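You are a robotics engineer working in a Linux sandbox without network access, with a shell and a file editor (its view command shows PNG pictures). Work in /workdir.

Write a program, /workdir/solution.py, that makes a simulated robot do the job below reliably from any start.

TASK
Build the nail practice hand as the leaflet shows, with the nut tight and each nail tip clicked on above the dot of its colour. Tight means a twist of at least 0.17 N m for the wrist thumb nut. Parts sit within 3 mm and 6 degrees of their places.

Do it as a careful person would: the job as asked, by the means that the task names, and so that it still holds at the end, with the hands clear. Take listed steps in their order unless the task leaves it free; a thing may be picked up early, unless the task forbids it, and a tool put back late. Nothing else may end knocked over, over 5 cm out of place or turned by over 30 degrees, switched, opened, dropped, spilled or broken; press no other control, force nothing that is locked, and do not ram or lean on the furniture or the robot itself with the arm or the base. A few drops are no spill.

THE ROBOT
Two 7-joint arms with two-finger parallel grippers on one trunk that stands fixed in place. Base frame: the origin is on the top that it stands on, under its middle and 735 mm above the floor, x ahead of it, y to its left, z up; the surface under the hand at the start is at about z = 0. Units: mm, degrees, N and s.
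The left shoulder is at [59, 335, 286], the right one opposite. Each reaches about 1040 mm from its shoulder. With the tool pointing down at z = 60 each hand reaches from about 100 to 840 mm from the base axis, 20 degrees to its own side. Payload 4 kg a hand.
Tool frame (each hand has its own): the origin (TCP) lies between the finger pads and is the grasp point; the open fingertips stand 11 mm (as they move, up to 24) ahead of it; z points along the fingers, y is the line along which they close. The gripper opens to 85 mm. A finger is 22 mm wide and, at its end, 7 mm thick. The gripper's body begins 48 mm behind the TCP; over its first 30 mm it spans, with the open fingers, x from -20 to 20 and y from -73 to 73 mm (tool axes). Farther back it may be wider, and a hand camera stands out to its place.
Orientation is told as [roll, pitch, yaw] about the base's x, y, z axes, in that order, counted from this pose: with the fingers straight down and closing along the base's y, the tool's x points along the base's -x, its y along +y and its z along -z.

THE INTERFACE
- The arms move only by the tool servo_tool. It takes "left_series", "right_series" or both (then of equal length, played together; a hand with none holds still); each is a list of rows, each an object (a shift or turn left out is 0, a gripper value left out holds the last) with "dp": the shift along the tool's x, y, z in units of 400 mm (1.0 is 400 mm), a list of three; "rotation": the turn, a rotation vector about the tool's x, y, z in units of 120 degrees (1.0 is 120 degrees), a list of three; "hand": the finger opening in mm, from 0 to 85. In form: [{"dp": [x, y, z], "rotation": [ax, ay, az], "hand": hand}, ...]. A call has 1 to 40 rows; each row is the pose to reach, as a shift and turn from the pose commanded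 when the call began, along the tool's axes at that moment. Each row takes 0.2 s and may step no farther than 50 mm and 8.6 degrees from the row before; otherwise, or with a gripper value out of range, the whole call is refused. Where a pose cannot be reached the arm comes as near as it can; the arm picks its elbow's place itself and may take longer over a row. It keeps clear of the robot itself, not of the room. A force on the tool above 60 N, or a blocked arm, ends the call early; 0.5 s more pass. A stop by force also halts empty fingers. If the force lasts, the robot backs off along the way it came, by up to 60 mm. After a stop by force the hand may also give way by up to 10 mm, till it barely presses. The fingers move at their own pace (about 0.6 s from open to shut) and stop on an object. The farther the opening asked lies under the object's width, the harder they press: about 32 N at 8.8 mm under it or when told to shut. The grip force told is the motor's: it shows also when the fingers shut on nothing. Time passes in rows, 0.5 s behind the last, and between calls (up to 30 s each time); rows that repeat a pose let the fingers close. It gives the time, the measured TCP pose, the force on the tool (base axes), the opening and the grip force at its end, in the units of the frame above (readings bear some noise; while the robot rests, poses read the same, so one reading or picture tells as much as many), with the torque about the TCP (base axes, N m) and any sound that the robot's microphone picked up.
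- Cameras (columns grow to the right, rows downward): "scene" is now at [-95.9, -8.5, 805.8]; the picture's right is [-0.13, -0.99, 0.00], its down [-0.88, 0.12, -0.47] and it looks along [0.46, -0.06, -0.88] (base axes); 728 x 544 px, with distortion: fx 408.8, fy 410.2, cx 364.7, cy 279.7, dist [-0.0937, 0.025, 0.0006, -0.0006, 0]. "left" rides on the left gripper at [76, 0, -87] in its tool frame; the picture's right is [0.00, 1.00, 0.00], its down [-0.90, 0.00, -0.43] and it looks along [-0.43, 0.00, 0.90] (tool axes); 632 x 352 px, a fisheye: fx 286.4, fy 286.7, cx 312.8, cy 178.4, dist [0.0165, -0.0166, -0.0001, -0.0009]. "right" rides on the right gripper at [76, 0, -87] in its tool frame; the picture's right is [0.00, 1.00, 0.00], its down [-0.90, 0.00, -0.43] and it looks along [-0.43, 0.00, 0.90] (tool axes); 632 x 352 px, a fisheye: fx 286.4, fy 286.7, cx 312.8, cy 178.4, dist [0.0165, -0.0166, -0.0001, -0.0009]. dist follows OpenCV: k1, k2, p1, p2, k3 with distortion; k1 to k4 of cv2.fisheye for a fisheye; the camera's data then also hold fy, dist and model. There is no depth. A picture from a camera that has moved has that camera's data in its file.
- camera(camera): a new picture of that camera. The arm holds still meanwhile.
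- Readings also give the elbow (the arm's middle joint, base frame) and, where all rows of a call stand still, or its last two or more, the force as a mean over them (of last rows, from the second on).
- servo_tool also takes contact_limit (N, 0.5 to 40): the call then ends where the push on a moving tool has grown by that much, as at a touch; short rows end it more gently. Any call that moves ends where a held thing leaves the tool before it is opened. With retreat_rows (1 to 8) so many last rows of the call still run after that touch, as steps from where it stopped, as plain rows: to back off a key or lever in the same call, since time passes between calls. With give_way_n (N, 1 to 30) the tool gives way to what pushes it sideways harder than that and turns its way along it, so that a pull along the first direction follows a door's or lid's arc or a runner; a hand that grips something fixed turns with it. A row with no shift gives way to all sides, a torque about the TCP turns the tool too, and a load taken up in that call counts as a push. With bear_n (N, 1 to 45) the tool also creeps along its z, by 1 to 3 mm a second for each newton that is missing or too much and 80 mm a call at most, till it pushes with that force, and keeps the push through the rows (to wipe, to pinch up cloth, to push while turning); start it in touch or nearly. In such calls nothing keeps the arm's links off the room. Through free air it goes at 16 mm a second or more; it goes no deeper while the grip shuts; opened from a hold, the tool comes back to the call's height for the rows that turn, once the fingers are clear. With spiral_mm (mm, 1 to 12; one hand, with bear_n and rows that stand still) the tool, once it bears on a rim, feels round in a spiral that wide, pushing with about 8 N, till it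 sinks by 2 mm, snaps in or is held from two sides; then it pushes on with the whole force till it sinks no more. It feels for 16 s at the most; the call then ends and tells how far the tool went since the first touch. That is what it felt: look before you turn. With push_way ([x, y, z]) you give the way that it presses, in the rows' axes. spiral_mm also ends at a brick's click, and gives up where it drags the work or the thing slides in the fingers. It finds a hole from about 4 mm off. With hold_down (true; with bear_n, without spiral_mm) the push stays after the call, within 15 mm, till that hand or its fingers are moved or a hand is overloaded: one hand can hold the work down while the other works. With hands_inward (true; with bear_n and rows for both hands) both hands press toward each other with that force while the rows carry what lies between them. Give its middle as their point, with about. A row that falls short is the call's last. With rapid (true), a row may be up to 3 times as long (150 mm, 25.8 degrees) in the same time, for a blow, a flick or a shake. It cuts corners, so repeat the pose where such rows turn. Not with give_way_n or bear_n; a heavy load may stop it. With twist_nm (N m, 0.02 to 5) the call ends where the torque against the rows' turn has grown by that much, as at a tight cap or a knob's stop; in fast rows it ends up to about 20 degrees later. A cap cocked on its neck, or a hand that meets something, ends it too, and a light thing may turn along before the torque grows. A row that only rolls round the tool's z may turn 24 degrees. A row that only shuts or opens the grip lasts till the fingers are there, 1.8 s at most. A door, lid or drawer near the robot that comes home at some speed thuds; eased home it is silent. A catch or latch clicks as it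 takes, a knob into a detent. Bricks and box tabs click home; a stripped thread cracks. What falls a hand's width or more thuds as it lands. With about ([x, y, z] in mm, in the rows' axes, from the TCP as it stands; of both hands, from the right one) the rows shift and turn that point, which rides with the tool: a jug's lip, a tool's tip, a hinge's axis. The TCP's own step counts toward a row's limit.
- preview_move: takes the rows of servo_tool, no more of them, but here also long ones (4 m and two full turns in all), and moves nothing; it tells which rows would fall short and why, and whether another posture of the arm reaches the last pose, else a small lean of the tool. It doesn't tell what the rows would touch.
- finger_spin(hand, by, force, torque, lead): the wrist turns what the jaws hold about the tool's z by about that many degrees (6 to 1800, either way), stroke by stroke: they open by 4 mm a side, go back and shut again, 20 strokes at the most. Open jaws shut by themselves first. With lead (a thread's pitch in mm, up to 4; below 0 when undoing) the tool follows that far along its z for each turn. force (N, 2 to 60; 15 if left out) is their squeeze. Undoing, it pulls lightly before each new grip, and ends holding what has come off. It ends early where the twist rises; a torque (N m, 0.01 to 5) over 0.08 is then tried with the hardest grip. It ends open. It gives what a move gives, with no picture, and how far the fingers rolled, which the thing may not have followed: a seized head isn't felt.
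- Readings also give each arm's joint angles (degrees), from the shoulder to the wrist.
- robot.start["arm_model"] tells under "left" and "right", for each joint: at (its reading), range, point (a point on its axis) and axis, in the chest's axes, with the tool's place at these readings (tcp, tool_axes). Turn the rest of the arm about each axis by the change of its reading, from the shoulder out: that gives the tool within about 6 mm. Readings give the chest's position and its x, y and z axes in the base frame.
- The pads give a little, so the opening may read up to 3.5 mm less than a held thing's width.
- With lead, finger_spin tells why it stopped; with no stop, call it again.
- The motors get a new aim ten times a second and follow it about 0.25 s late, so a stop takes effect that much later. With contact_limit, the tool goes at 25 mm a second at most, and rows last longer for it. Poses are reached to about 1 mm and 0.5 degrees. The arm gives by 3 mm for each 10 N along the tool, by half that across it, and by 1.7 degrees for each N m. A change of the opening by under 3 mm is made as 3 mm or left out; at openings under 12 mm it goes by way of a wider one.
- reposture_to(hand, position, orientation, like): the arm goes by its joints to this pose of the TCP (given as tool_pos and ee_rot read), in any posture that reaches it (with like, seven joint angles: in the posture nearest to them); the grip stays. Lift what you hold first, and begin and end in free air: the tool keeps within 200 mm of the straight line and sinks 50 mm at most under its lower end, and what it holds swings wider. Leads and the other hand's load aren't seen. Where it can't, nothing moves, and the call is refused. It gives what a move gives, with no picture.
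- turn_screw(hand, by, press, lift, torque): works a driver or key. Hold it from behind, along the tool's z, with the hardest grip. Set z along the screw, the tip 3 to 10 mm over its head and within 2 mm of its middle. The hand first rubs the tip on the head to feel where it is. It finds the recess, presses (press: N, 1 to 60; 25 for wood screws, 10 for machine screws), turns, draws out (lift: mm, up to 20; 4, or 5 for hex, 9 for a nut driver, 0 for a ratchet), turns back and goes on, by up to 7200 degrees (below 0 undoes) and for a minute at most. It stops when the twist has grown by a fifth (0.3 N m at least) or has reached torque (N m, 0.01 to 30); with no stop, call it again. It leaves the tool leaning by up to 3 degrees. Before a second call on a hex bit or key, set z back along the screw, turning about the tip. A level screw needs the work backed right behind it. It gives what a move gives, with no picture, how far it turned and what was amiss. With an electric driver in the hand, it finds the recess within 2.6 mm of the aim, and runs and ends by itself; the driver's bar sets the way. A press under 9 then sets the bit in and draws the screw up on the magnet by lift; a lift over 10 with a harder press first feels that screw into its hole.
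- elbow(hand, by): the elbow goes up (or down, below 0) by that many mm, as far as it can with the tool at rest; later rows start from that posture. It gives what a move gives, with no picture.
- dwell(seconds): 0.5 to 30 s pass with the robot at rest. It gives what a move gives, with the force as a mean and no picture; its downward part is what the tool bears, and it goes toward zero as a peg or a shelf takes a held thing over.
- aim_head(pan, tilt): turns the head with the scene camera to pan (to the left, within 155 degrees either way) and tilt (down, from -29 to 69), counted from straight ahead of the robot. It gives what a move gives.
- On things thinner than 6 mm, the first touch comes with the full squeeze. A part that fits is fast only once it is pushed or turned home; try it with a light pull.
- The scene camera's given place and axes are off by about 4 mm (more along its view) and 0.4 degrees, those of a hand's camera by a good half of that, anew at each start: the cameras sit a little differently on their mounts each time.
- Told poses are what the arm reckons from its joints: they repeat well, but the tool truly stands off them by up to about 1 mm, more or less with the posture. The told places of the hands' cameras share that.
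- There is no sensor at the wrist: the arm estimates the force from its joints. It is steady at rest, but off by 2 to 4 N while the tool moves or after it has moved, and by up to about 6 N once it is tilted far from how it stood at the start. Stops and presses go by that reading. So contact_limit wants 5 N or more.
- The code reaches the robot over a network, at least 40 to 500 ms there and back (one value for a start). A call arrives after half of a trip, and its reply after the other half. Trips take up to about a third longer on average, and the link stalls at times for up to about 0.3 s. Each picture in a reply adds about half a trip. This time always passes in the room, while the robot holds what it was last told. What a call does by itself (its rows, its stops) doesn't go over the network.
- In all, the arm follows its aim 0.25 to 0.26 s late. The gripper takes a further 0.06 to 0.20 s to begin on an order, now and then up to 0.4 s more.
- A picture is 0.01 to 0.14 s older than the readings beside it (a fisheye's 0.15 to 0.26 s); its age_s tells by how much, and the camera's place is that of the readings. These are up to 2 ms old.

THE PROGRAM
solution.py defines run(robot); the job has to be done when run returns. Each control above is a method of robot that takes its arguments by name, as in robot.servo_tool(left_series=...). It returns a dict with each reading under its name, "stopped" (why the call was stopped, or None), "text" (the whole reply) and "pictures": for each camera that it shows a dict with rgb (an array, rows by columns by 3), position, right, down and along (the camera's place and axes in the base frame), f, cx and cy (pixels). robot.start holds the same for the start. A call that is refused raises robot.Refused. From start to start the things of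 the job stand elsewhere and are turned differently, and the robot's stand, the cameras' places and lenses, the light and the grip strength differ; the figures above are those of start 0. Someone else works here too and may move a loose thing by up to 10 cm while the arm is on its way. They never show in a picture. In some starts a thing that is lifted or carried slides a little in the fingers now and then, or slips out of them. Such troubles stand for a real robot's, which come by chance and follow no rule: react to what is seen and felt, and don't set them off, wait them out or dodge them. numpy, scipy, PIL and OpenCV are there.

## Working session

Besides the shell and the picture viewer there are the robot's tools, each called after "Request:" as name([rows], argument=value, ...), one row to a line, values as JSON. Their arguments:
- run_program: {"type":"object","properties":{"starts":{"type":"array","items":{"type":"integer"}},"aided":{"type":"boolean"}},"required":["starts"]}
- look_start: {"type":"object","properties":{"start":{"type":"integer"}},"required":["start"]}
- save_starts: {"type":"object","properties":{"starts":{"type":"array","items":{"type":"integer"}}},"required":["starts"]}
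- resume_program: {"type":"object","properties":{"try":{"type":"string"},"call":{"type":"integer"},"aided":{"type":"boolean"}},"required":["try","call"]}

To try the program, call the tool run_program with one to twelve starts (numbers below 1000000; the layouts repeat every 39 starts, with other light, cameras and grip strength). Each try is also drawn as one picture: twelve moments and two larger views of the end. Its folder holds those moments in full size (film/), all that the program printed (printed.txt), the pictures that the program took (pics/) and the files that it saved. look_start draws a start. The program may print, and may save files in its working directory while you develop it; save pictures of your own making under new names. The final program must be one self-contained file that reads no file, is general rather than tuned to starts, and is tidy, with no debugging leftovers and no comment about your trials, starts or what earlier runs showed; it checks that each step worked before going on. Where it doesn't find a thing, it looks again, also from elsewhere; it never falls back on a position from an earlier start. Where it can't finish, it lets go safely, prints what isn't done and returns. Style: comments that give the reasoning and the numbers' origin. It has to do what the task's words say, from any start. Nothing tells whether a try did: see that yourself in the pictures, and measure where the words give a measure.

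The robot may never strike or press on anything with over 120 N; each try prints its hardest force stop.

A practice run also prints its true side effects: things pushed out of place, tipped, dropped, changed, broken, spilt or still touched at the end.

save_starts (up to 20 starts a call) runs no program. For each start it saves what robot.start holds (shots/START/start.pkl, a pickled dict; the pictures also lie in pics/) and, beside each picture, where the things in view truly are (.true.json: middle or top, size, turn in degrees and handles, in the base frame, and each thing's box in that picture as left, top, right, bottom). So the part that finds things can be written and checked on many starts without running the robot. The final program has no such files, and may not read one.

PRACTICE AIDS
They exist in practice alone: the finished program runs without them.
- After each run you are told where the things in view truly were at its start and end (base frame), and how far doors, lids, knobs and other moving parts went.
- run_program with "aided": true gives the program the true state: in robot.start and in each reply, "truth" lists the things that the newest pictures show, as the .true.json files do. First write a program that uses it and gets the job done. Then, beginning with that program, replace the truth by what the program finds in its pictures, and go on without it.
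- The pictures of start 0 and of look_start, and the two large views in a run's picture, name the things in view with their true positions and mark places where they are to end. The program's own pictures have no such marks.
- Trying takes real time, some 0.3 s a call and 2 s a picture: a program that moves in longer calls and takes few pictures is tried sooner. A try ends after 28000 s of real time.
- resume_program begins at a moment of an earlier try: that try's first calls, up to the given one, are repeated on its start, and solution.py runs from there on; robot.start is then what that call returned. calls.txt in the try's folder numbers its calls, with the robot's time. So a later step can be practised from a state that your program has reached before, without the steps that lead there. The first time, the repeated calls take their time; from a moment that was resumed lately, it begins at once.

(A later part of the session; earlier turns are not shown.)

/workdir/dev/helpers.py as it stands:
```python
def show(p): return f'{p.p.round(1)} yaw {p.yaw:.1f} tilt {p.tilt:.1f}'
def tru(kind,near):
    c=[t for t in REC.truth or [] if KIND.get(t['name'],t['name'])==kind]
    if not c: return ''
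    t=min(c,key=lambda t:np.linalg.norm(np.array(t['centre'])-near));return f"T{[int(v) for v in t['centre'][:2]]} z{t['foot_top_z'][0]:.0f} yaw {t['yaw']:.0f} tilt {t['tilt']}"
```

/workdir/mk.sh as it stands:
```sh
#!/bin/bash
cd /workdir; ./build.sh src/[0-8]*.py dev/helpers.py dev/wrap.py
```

```bash
cd /workdir; grep -vE "in hand|  rest |  stock|  ways|  colour|  tray" runs/025_start9/printed.txt | cut -c1-200 | head -120
```

```text
survey 0.94 {'rest': ('[349.7 194.3   0.1] yaw -173.5 tilt 0.0', np.float64(0.87)), 'green tray': ('[327.4 515.6  -0. ] yaw 65.5 tilt 0.0', np.float64(0.78)), 'grey tray': ('[386.4 -85.5  -0. ] yaw 90
== palm 10
== little finger 10
== finger 10
== thumb 10
== finger 10
== long finger 10
== back 10
== nut 10
== red tip 10
search ['red tip'] 250 [390. -90.   0.] 749
-- mount red tip [('right', [0.0, 0.0])] None 14
  located red tip [314.8 -36.4   3.7] yaw -90.2 tilt 0.0 0.97 1.00 0.26 T[315, -36] z4 yaw -90 tilt 0
  at grip [ 0.2  0.6  0.6 -0.  -0.1 -0.1] [-0.5  0.6  0.8]
  ground -0.1 [-0.3 -0.8  1.4] 3.7
  gripped 14.1 26.6 [ 0.   0.5  0.  -0.   0.   0. ] 0.95
  base thumb [ 0.5 -0.6  1.1  0.   0.  -0.4] 0.91 0.50 T[303, 159] z26 yaw -118 tilt 0 [302.4 159.1  26.7] yaw -118.3 tilt 0.0
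  touch [ 0.2  0.8  1.7 -0.2 -0.1 -0.1] [-0.6 -1.   3.5] 0
  touch [ 0.1  0.7 -0.   0.2  0.1 -0.1] [ 0.4 -0.5  2.6] 0
  sits red tip [-0.2  0.   0.3  0.  -0.   8. ] 0.98 0.88 T[279, 172] z38 yaw -110 tilt 0 wanted [278.1 172.3  35.4] yaw -118.0 tilt 0.0 True
  sits red tip [ 0.7 -0.2  1.5  0.   0.   8.3] 0.90 1.00 T[279, 172] z38 yaw -110 tilt 0 wanted [278.5 172.2  36.1] yaw -117.9 tilt 0.0 True
  sits red tip [ 0.7 -0.3  2.  -0.  -0.   8.3] 0.89 1.00 T[279, 172] z38 yaw -110 tilt 0 wanted [278.5 172.2  36. ] yaw -117.9 tilt 0.0 True
  gripped 14.1 26.9 [ 0.2 -0.4 -0.  -0.  -0.  -0.5] 0.95
  base thumb [ 0.9  0.   1.1  0.   0.  -0.4] 0.91 0.51 T[304, 160] z26 yaw -118 tilt 0 [303.  159.7  26.6] yaw -118.3 tilt 0.0
  touch [ 0.6  0.2  2.3 -0.   0.  -0.2] [ 0.3 -0.5  4.7] 0
  touch [ 0.3  0.6  0.6 -0.   0.  -0.2] [ 1.1 -0.6  2.3] 0
  [75] servo_tool heard: snap
  push [280.4 172.4  61.1] [-0.8 -0.7  6.9] 1
== white tip 79
-- carry white tip [('left', [25.0, 20.0])] [ 307.5 -177.     4. ] yaw -60.1 tilt 0.0 79
  located white tip [ 281.4 -163.9    4.2] yaw -64.5 tilt 0.0 0.96 1.00 0.31 T[281, -164] z4 yaw -65 tilt 0
  at grip [ 0.  -0.1  0.2 -0.   0.3 -0.1] [-0.9  0.6  1.7]
  ground -0.6 [-1.   1.7  4.8] 4.2
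  gripped 14.4 26.5 [ 0.4 -0.4  0.  -0.   0.  -0.7] 0.63
-- mount white tip [('right', [30.0, 0.0])] None 106
  located white tip [ 308.2 -175.9    5.2] yaw -60.2 tilt 0.0 0.92 1.00 0.41 T[308, -176] z4 yaw -60 tilt 0
  at grip [ 0.3 -0.5  0.4  0.1  0.2 -0.1] [-0.8 -2.7  0.4]
  ground -1.1 [-0.6 -2.9  2.6] 5.2
  gripped 14.1 26.6 [ 0.4 -0.5 -0.  -0.   0.   0.8] 0.70
  base finger [-0.2 -0.7  0.9  0.   0.   0.9] 0.93 0.52 T[317, 224] z26 yaw -152 tilt 0 [316.8 224.5  26.7] yaw -152.1 tilt 0.0
  touch [-0.2 -0.1  2.2  0.  -0.1  0.2] [-0.2 -1.   3. ] 0
  touch [-0.   0.   0.2 -0.1  0.2 -0.2] [0.4 0.4 4.8] 0
  sits white tip [-1.8  0.2  1.8  0.   0.   2. ] 0.61 1.00 T[299, 257] z38 yaw -146 tilt 0 wanted [300.4 257.   36.4] yaw -152.9 tilt 0.0 True
  sits white tip [-1.1 -0.5  2.5 -0.  -0.   6.5] 0.82 1.00 T[299, 257] z38 yaw -146 tilt 0 wanted [300.5 257.2  36.3] yaw -152.8 tilt 0.0 True
  sits white tip [-1.2 -0.5  1.9  0.   0.   7.4] 0.86 1.00 T[299, 257] z38 yaw -146 tilt 0 wanted [300.5 257.4  36. ] yaw -153.0 tilt 0.0 True
  gripped 14.1 27.1 [ 0.6 -0.3 -0.   0.   0.  -0.8] 0.63
  base finger [ 0.2 -0.1  0.9  0.   0.   0.8] 0.91 0.53 T[317, 225] z26 yaw -152 tilt 0 [317.1 225.1  26.6] yaw -152.2 tilt 0.0
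  touch [-0.1  0.2  2.1 -0.  -0.1 -0.1] [ 0.  -2.5  2.2] 0
  touch [ 0.4  0.2  0.5 -0.  -0.1 -0.2] [-0.4  0.7  3.8] 0
  push [300.6 257.2  62.4] [-1.1 -1.9  8. ] 0
  [196] servo_tool heard: snap
  push [300.8 257.1  60.9] [-0.8 -2.5 11.7] 1
== pink tip 200
-- mount pink tip [('left', [0.0, 0.0])] None 200
  located pink tip [314.5  13.1   4.1] yaw -90.1 tilt 0.0 0.98 1.00 0.22 T[315, 13] z4 yaw -90 tilt 0
  at grip [ 0.1  0.   0.2  0.1 -0.1 -0. ] [-0.7 -0.6  2.4]
  ground -1.0 [-0.8  0.4  9.4] 4.1
  gripped 14.1 27.3 [-0.3 -0.5  0.   0.   0.  -0.3] 0.83
  base long finger [ 1.  -0.8  0.5  0.   0.   0.1] 0.94 0.52 T[346, 240] z26 yaw -168 tilt 0 [345.4 241.1  26.3] yaw -167.9 tilt 0.0
  sits pink tip [ 2.1 -4.4 -0.9 -0.   0.   6.4] 0.61 0.89 T[336, 322] z0 yaw 141 tilt 180 wanted [335.8 283.5  36.4] yaw -167.9 tilt 0.0 False
Trying again: the pink tip is not seen on its seat.
survey 0.94 {'rest': ('[349.8 194.4   0. ] yaw -173.6 tilt 0.0', np.float64(0.78)), 'green tray': ('[327.5 515.5  -0.1] yaw 65.5 tilt 0.0', np.float64(0.8)), 'grey tray': ('[386.1 -85.1  -0. ] yaw 90.
  sits pink tip [ 1.5 -2.3  0.8  0.   0.   3.8] 0.44 1.00 T[336, 322] z0 yaw 141 tilt 180 wanted [335.6 283.9  36.3] yaw -167.9 tilt 0.0 False
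search ['pink tip'] 250 [300.   0.   0.] 749
search ['pink tip'] 250 [ 300. -120.    0.] 656
search ['pink tip'] 250 [420. 120.   0.] 604
search ['pink tip'] 250 [180. 120.   0.] 558
search ['pink tip'] 250 [540. -60.   0.] 512
elbow left [ 19.5  63.1 -36.5  39.1  20.9  88.3 109.2]
  -> [ 24.2  60.3 -17.9  39.6   4.9  86.8 115.6]
search ['pink tip'] 250 [ 300. -240.    0.] 472
search ['pink tip'] 250 [270. 270.   0.] 425
-- slide pink tip [('left', [-39.0, -10.0])] [325.1 341.4   0.1] yaw -38.7 tilt 0.0 272
  located pink tip [335.1 323.1   2.7] yaw 145.7 tilt 0.0 0.87 0.62 0.44 T[336, 322] z0 yaw 141 tilt 180
Planning anew: the pink tip lies otherwise than planned for.
-- slide pink tip [('left', [-169.0, 10.0])] [329.1 341.1   2.7] yaw 145.7 tilt 0.0 279
  located pink tip [336.3 322.8   0.7] yaw -40.8 tilt 0.0 0.74 0.57 0.53 T[336, 322] z0 yaw 141 tilt 180
Planning anew: the pink tip lies otherwise than planned for.
-- slide pink tip [('left', [-41.0, -10.0])] [324.3 340.8   0.7] yaw -40.8 tilt 0.0 286
  located pink tip [335.1 323.3   2.5] yaw -41.3 tilt 0.0 0.86 0.63 0.42 T[336, 322] z0 yaw 141 tilt 180
  pressed [ 0.2  0.  -2.5  0.3  0.   0. ] [-0.6  0.8  0. ]
  slid [-10.7  17.5   0.    0.    0.    0.5] [-0.8 -0.4  0.5]
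  now [324.3 340.8   2.5] yaw -40.8 tilt 0.0 T[336, 322] z0 yaw 141 tilt 180
-- slide pink tip [('left', [-40.0, -10.0])] [323.7 340.7   0.4] yaw -39.8 tilt 0.0 302
  located pink tip [335.  323.1   2.4] yaw 146.5 tilt 0.0 0.91 0.61 0.42 T[336, 322] z0 yaw 141 tilt 180
Planning anew: the pink tip lies otherwise than planned for.
-- slide pink tip [('left', [-169.0, 10.0])] [329.  341.1   2.4] yaw 146.5 tilt 0.0 308
  located pink tip [337.1 322.5   0.4] yaw -30.3 tilt 0.0 0.71 0.51 0.48 T[336, 322] z0 yaw 141 tilt 180
Planning anew: the pink tip lies otherwise than planned for.
-- slide pink tip [('left', [-0.0, 0.0])] [331.1 340.5   0.4] yaw -30.3 tilt 0.0 315
  located pink tip [333.7 322.6   1. ] yaw -35.9 tilt 0.0 0.78 0.78 0.47 T[336, 322] z0 yaw 141 tilt 180
  pressed [ 1.1 -0.1 -1.4 -0.4  0.  -0.1] [-0.2 -0.4  4.8]
  slid [-2.6 17.9  0.   0.   0.   5.6] [ 2.1 -2.2  3.6]
  now [331.1 340.5   1. ] yaw -30.3 tilt 0.0 T[333, 339] z0 yaw 146 tilt 180
-- mount pink tip [('left', [-127.0, 0.0])] None 331
  located pink tip [334.  339.4   1.9] yaw -30.5 tilt 0.0 0.76 1.00 0.49 T[333, 339] z0 yaw 146 tilt 180
Planning anew: the pink tip lies the other way up.
-- carry pink tip [('left', [60.0, 0.0])] [358.7 404.9   4. ] yaw -24.8 tilt 0.0 339
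  located pink tip [332.4 337.7   2.3] yaw -34.0 tilt 0.0 0.77 1.00 0.50 T[333, 339] z0 yaw 146 tilt 180
  at grip [0.6 0.1 0.8 0.  0.  0.2] [ 0.7 -0.4  2.6]
  ground 0.2 [ 0.7 -0.7 10.1] 0.0
  gripped 14.1 26.9 [-0.2 -0.4  0.   0.  -0.  -1.6] 0.49
-- mount pink tip [('right', [65.0, 65.0])] None 360
elbow right [ 50.1  68.8 -46.8  59.9 -30.4  -1.9  76.3]
  -> [ 56.8  63.4 -26.9  60.3  74.8  -9.8 -44.6]
  located pink tip [360.8 408.1   4.6] yaw -22.1 tilt 0.0 0.86 1.00 0.52 T[360, 408] z4 yaw 157 tilt 180
Planning anew: the pink tip lies otherwise than planned for.
-- mount pink tip [('right', [68.0, 65.0])] None 374
  located pink tip [360.9 408.3   4.5] yaw -22.5 tilt 0.0 0.86 1.00 0.50 T[360, 408] z4 yaw 157 tilt 180
  [381] servo_tool stopped in row 6 (right hand): the force on the tool changed by as much as was asked; the commanded pose now lies on the row's line, as far along as the tool got
Trying again: the jaws don't get down beside the pink tip.
elbow right [ -3.2  53.9 -69.   90.   56.4  35.2  -5.7]
  -> [ 15.3  37.2 -27.6  90.8 -13.2  24.1  48.5]
survey 0.93 {'rest': ('[349.9 194.4   0. ] yaw -173.6 tilt 0.0', np.float64(0.79)), 'green tray': ('[327.6 515.7  -0. ] yaw 65.4 tilt 0.0', np.float64(0.64)), 'grey tray': ('[386.1 -85.1  -0. ] yaw 90
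  sits pink tip [ 1.6 -2.3  0.7  0.   0.   4. ] 0.42 1.00 T[360, 408] z4 yaw 157 tilt 180 wanted [335.5 284.   36.4] yaw -167.9 tilt 0.0 False
-- mount pink tip [('left', [-112.0, 65.0])] None 395
  located pink tip [359.6 406.3   4.3] yaw -23.7 tilt 0.0 0.93 1.00 0.38 T[360, 408] z4 yaw 157 tilt 180
  at grip [ 0.   0.4 -0.3  0.1  0.1  0.1] [-1.2  0.1  1.3]
  ground -0.3 [-2.3  0.1  6.1] 4.0
  gripped 14.1 27.4 [-0.3 -0.5  0.   0.  -0.   0.6] 0.90
```

```bash
cd /workdir; export OMP_NUM_THREADS=1 OPENBLAS_NUM_THREADS=1; ./mk.sh; cat dev/t_route.py | head -60; (timeout 560 python3 dev/t_route.py 0 2 3 6 13 15 17 18 23 24 25 > tmp/route_far.txt 2>&1 &) ; timeout 560 python3 dev/t_route.py 1 4 5 7 8 9 10 11 12 14 16 19 20 21 22 > tmp/route_near.txt 2>&1; sleep 5; wc -l tmp/route_*.txt
```

```text
2490 solution.py
from lay import *
import sys
# kinematic stand-in for the robot: checks that plans and routes exist
class Kin:
    class Refused(Exception): pass
    def __init__(s,start): s.r={k:v for k,v in start.items() if k!='pictures'};s.r['text']='';s.r['stopped']=None;s.rows=0;s.calls=0;s.worst=99
    def servo_tool(s,**kw):
        s.calls+=1
        for arm in s.cell.arms:
            rows=kw.get(arm.side+'_series')
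            if not rows: continue
            base=arm.aim;prev=base;s.rows+=len(rows);assert len(rows)<=40
            for r in rows:
                p=base*Pose(np.array(r['dp'])*400,Rotation.from_rotvec(np.array(r['rotation'])*120,degrees=True).as_matrix())
                d=prev.step_to(p);assert np.linalg.norm(d[:3])<=50 and np.linalg.norm(d[3:])<=8.6,d;prev=p
            s.put(arm,p,rows[-1].get('hand'))
        return s.r
    def put(s,arm,p,hand=None):
        k=arm.side;s.r[k+'_tool_pos']=p.p;s.r[k+'_ee_rot']=Rotation.from_matrix(p.R@FINGERS_DOWN).as_euler('xyz',degrees=True)
        b=best_posture(k,p)
        if b: s.r[k+'_joint angles']=b[1];s.r[k+'_elbow']=b[2]
        if hand is not None: s.r[k+'_opening']=hand
    def elbow(s,**kw): return s.r
    def reposture_to(s,**kw): raise SystemExit('reposture')
def hs(h,pose):
    t=pose*h.tool;return f"{h.arm.side[0]}({heading_and_lean(t)[0]:.0f},{heading_and_lean(t)[1]:.0f},r{np.degrees(np.arcsin(t.R[2,1])):.0f})"
_connect=connect;STAT=[]
def connect(a,b,f):
    t=time.time();r=_connect(a,b,f);STAT.append((time.time()-t,len(r) if r else 0));return r
import lib;lib.connect=connect
for n in map(int,sys.argv[1:]):
    cell=layout(n);K=cell.robot=Kin(cell.robot.start);K.cell=cell;cell.readings=K.r;cell.photo=lambda arm:None;STAT.clear()
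    t0=time.time();print('==',n,len(cell.loose),flush=True);S=seats_for(['red tip','white tip','pink tip','purple tip','teal tip'])
    for arm in cell.arms: arm.line(arm.pose.raised(PARK_HEIGHT-arm.pose.p[2]))
    for arm in cell.arms: arm.park()
    for tray in cell.trays: cell.look_at(tray.pose.p,270)
    for seat in S:
        kind=seat.kind;c=[p for p in cell.loose if p.kind==kind]
        if not c: cell.built.append(seat);continue
        part=c[0];msg=[];t1=time.time();E=Errand(cell,part,seat.pose)
        try:
          for k in range(8):
            for margin in (2.0,1.0,0.3):
                m=E.next_move(margin)
                if m: break
            if not m:
                for o in sorted((o for o in cell.loose if o is not part and np.linalg.norm(o.pose.p-part.pose.p)<280),key=lambda o:np.linalg.norm(o.pose.p-part.pose.p)):
                    m=Errand(cell,o,next(s for s in S if s.kind==o.kind).pose).stopover(1.0,part.pose.p)
                    if m: break
            if not m: msg.append('STUCK');break
            h=m.holds[0];arm=h.arm;p=m.part;op=min(h.width+(10 if m.how!='slide' and p.kind!='back' else 0),85)
            if m.how=='mount' and kind=='back':
                cell.two_views(arm,carry_poses(p.pose,E.seat)[-1]*h.tool,E.seat.out(seat.focus))
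            if len(cell.two_views(arm,(p.pose*h.tool).raised(HOVER),p.pose.out(points_of(p.kind)),op))<2: msg.append('1view')
            if m.how=='mount':
                if msg or kind=='back' or h.cost>10: msg.append(f'take {h.cost:.0f} '+' '.join(hs(h,part.pose) for h in m.holds)+f' turn {wrap(E.seat.yaw-part.pose.yaw):.0f}')
                if kind=='back':
                    C=Clamp(cell,p,m.holds);arm.line(C.tools(p.pose.raised(HOVER),7)[0])
                    if not C.arms[1].travel(C.tools(p.pose.raised(HOVER+25),30)[1],16): msg.append('MATE FAILS')
                    for a,t in zip(C.arms,C.tools(E.seat.raised(55),7)): K.put(a,t);a.aim=t
  59 tmp/route_far.txt
  81 tmp/route_near.txt
 140 total
```

```bash
cd /workdir; sleep 30; grep -E "STUCK|FAIL|1view|Trouble|Error|reposture|^==" tmp/route_far.txt tmp/route_near.txt | cut -c1-170; tail -3 tmp/route_far.txt | cut -c1-200
```

```text
tmp/route_far.txt:== 0 13
tmp/route_far.txt:   | teal tip | 1view | carry  l(11,-30,r0) [84, 13, -11] | take 0 l(0,0,r0) turn -22 | 2s
tmp/route_far.txt:== 2 13
tmp/route_far.txt:   | white tip | 1view | slide  r(58,0,r0) [0, 24, 0] | take 2 r(148,0,r0) turn -38 | 1s
tmp/route_far.txt:== 3 13
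tmp/route_far.txt:   | back | 1view | slide  r(47,40,r0) [-130, 39, -90] | take 2 r(77,20,r0) l(77,-0,r20) turn -88 | 9s
tmp/route_far.txt:   | teal tip | 1view | slide  r(37,-30,r0) [0, 48, 0] | 1view | take 2 r(112,0,r0) turn -44 | 2s
tmp/route_far.txt:== 6 13
tmp/route_far.txt:   | teal tip | 1view | carry  l(-15,-30,r0) [75, -5, -15] | take 0 l(-30,0,r0) turn -77 | 2s
tmp/route_far.txt:== 13 13
tmp/route_far.txt:   | back | 1view | slide  r(45,40,r0) [-117, 0, -90] | take 2 r(78,20,r0) l(78,-0,r20) turn -95 | 11s
tmp/route_far.txt:   | teal tip | 1view | slide  r(60,-20,r0) [0, 42, 0] | 1view | take 2 r(-45,0,r0) turn 104 | 2s
tmp/route_far.txt:== 15 13
tmp/route_far.txt:   | back | 1view | slide  l(4,58,r0) [-130, -13, -75] | 1view | take 2 r(67,20,r0) l(67,0,r20) turn -95 | 8s
tmp/route_far.txt:   | purple tip | 1view | slide  r(10,0,r0) [36, -6, 0] | take 5 r(100,-10,r0) turn 145 | 1s
tmp/route_far.txt:== 17 13
tmp/route_far.txt:   | palm | 1view | take 10 r(-114,-30,r0) turn 27 | 1s
tmp/route_far.txt:   | pink tip | 1view | slide  r(20,-20,r0) [0, 60, 0] | take 2 r(125,0,r0) turn 154 | 3s
tmp/route_far.txt:== 18 13
tmp/route_far.txt:   | back | slide  r(11,58,r0) [-143, -13, -45] | 1view | take 5 l(-105,0,r-20) r(-104,-10,r-8) turn 24 | 13s
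tmp/route_far.txt:== 23 13
tmp/route_far.txt:   | palm | 1view | take 10 r(-107,-30,r0) turn 16 | 1s
tmp/route_far.txt:== 24 13
tmp/route_far.txt:   | palm | 1view | take 11 r(-107,-30,r0) turn 19 | 0s
tmp/route_far.txt:== 25 13
tmp/route_far.txt:   | back | 1view | slide  r(13,40,r0) [-130, 39, 0] | take 3 l(-74,15,r-4) r(-72,-0,r-20) turn 2 | 5s
tmp/route_far.txt:   | white tip | 1view | take 4 r(55,-10,r0) turn 56 | 0s
tmp/route_near.txt:== 1 13
tmp/route_near.txt:== 4 13
tmp/route_near.txt:   | teal tip | 1view | take 3 l(64,-10,r0) turn -177 | 0s
tmp/route_near.txt:== 5 13
tmp/route_near.txt:   | back | slide  l(75,0,r0) [-39, -117, -60] | 1view | take 3 r(99,20,r0) l(105,0,r0) turn -99 | 7s
tmp/route_near.txt:   | red tip | 1view | slide  l(-4,0,r0) [12, 12, 0] | take 2 l(131,0,r0) turn -69 | 1s
tmp/route_near.txt:== 7 13
tmp/route_near.txt:== 8 13
tmp/route_near.txt:   | pink tip | 1view@seat | 0s
tmp/route_near.txt:== 9 13
tmp/route_near.txt:== 10 13
tmp/route_near.txt:   | nut | 1view | carry  l(30,-30,r0) [169, 80, 2] | take 1 l(-148,0,r0) turn 147 | 3s
tmp/route_near.txt:   | teal tip | 1view | slide  l(40,0,r0) [-12, 12, 0] | take 4 l(130,-20,r0) turn -157 | 2s
tmp/route_near.txt:== 11 13
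tmp/route_near.txt:== 12 13
tmp/route_near.txt:   | back | slide  l(-75,0,r0) [-26, -104, 0] | 1view | take 2 r(90,20,r0) l(90,-10,r0) turn -30 | 4s
tmp/route_near.txt:== 14 13
tmp/route_near.txt:   | back | slide  l(10,0,r0) [-39, -78, 0] | 1view | take 3 r(94,20,r0) l(100,0,r0) turn -90 | 4s
tmp/route_near.txt:   | purple tip | 1view | slide  l(19,-10,r0) [-12, 0, 0] | 1view | take 6 l(4,-20,r0) turn -3 | 1s
tmp/route_near.txt:   | teal tip | 1view@seat | 0s
tmp/route_near.txt:== 16 13
tmp/route_near.txt:== 19 13
tmp/route_near.txt:   | back | slide  l(-86,0,r0) [-39, -104, 0] | 1view | take 2 r(82,20,r0) l(82,-10,r0) turn -99 | 5s
tmp/route_near.txt:   | nut | 1view | carry  l(80,-10,r0) [168, 9, 14] | take 0 l(94,0,r0) turn 171 | 3s
tmp/route_near.txt:== 20 13
tmp/route_near.txt:== 21 13
tmp/route_near.txt:   | teal tip | 1view | take 2 l(109,0,r0) turn 142 | 0s
tmp/route_near.txt:== 22 13
tmp/route_near.txt:   | back | slide  l(-36,0,r0) [0, -91, 0] | 1view | take 2 r(72,20,r0) l(74,0,r0) turn -43 | 4s
tmp/route_near.txt:   | purple tip | 1view | take 6 l(33,10,r0) turn 149 | 0s
   | white tip | 1view | take 4 r(55,-10,r0) turn 56 | 0s
   | pink tip | slide  l(-68,0,r0) [0, -18, 0] | take 0 l(22,0,r0) turn -106 | 4s
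   routes 77 via 20 fail 0 max s 0.5 rows 1615 total 19s
```

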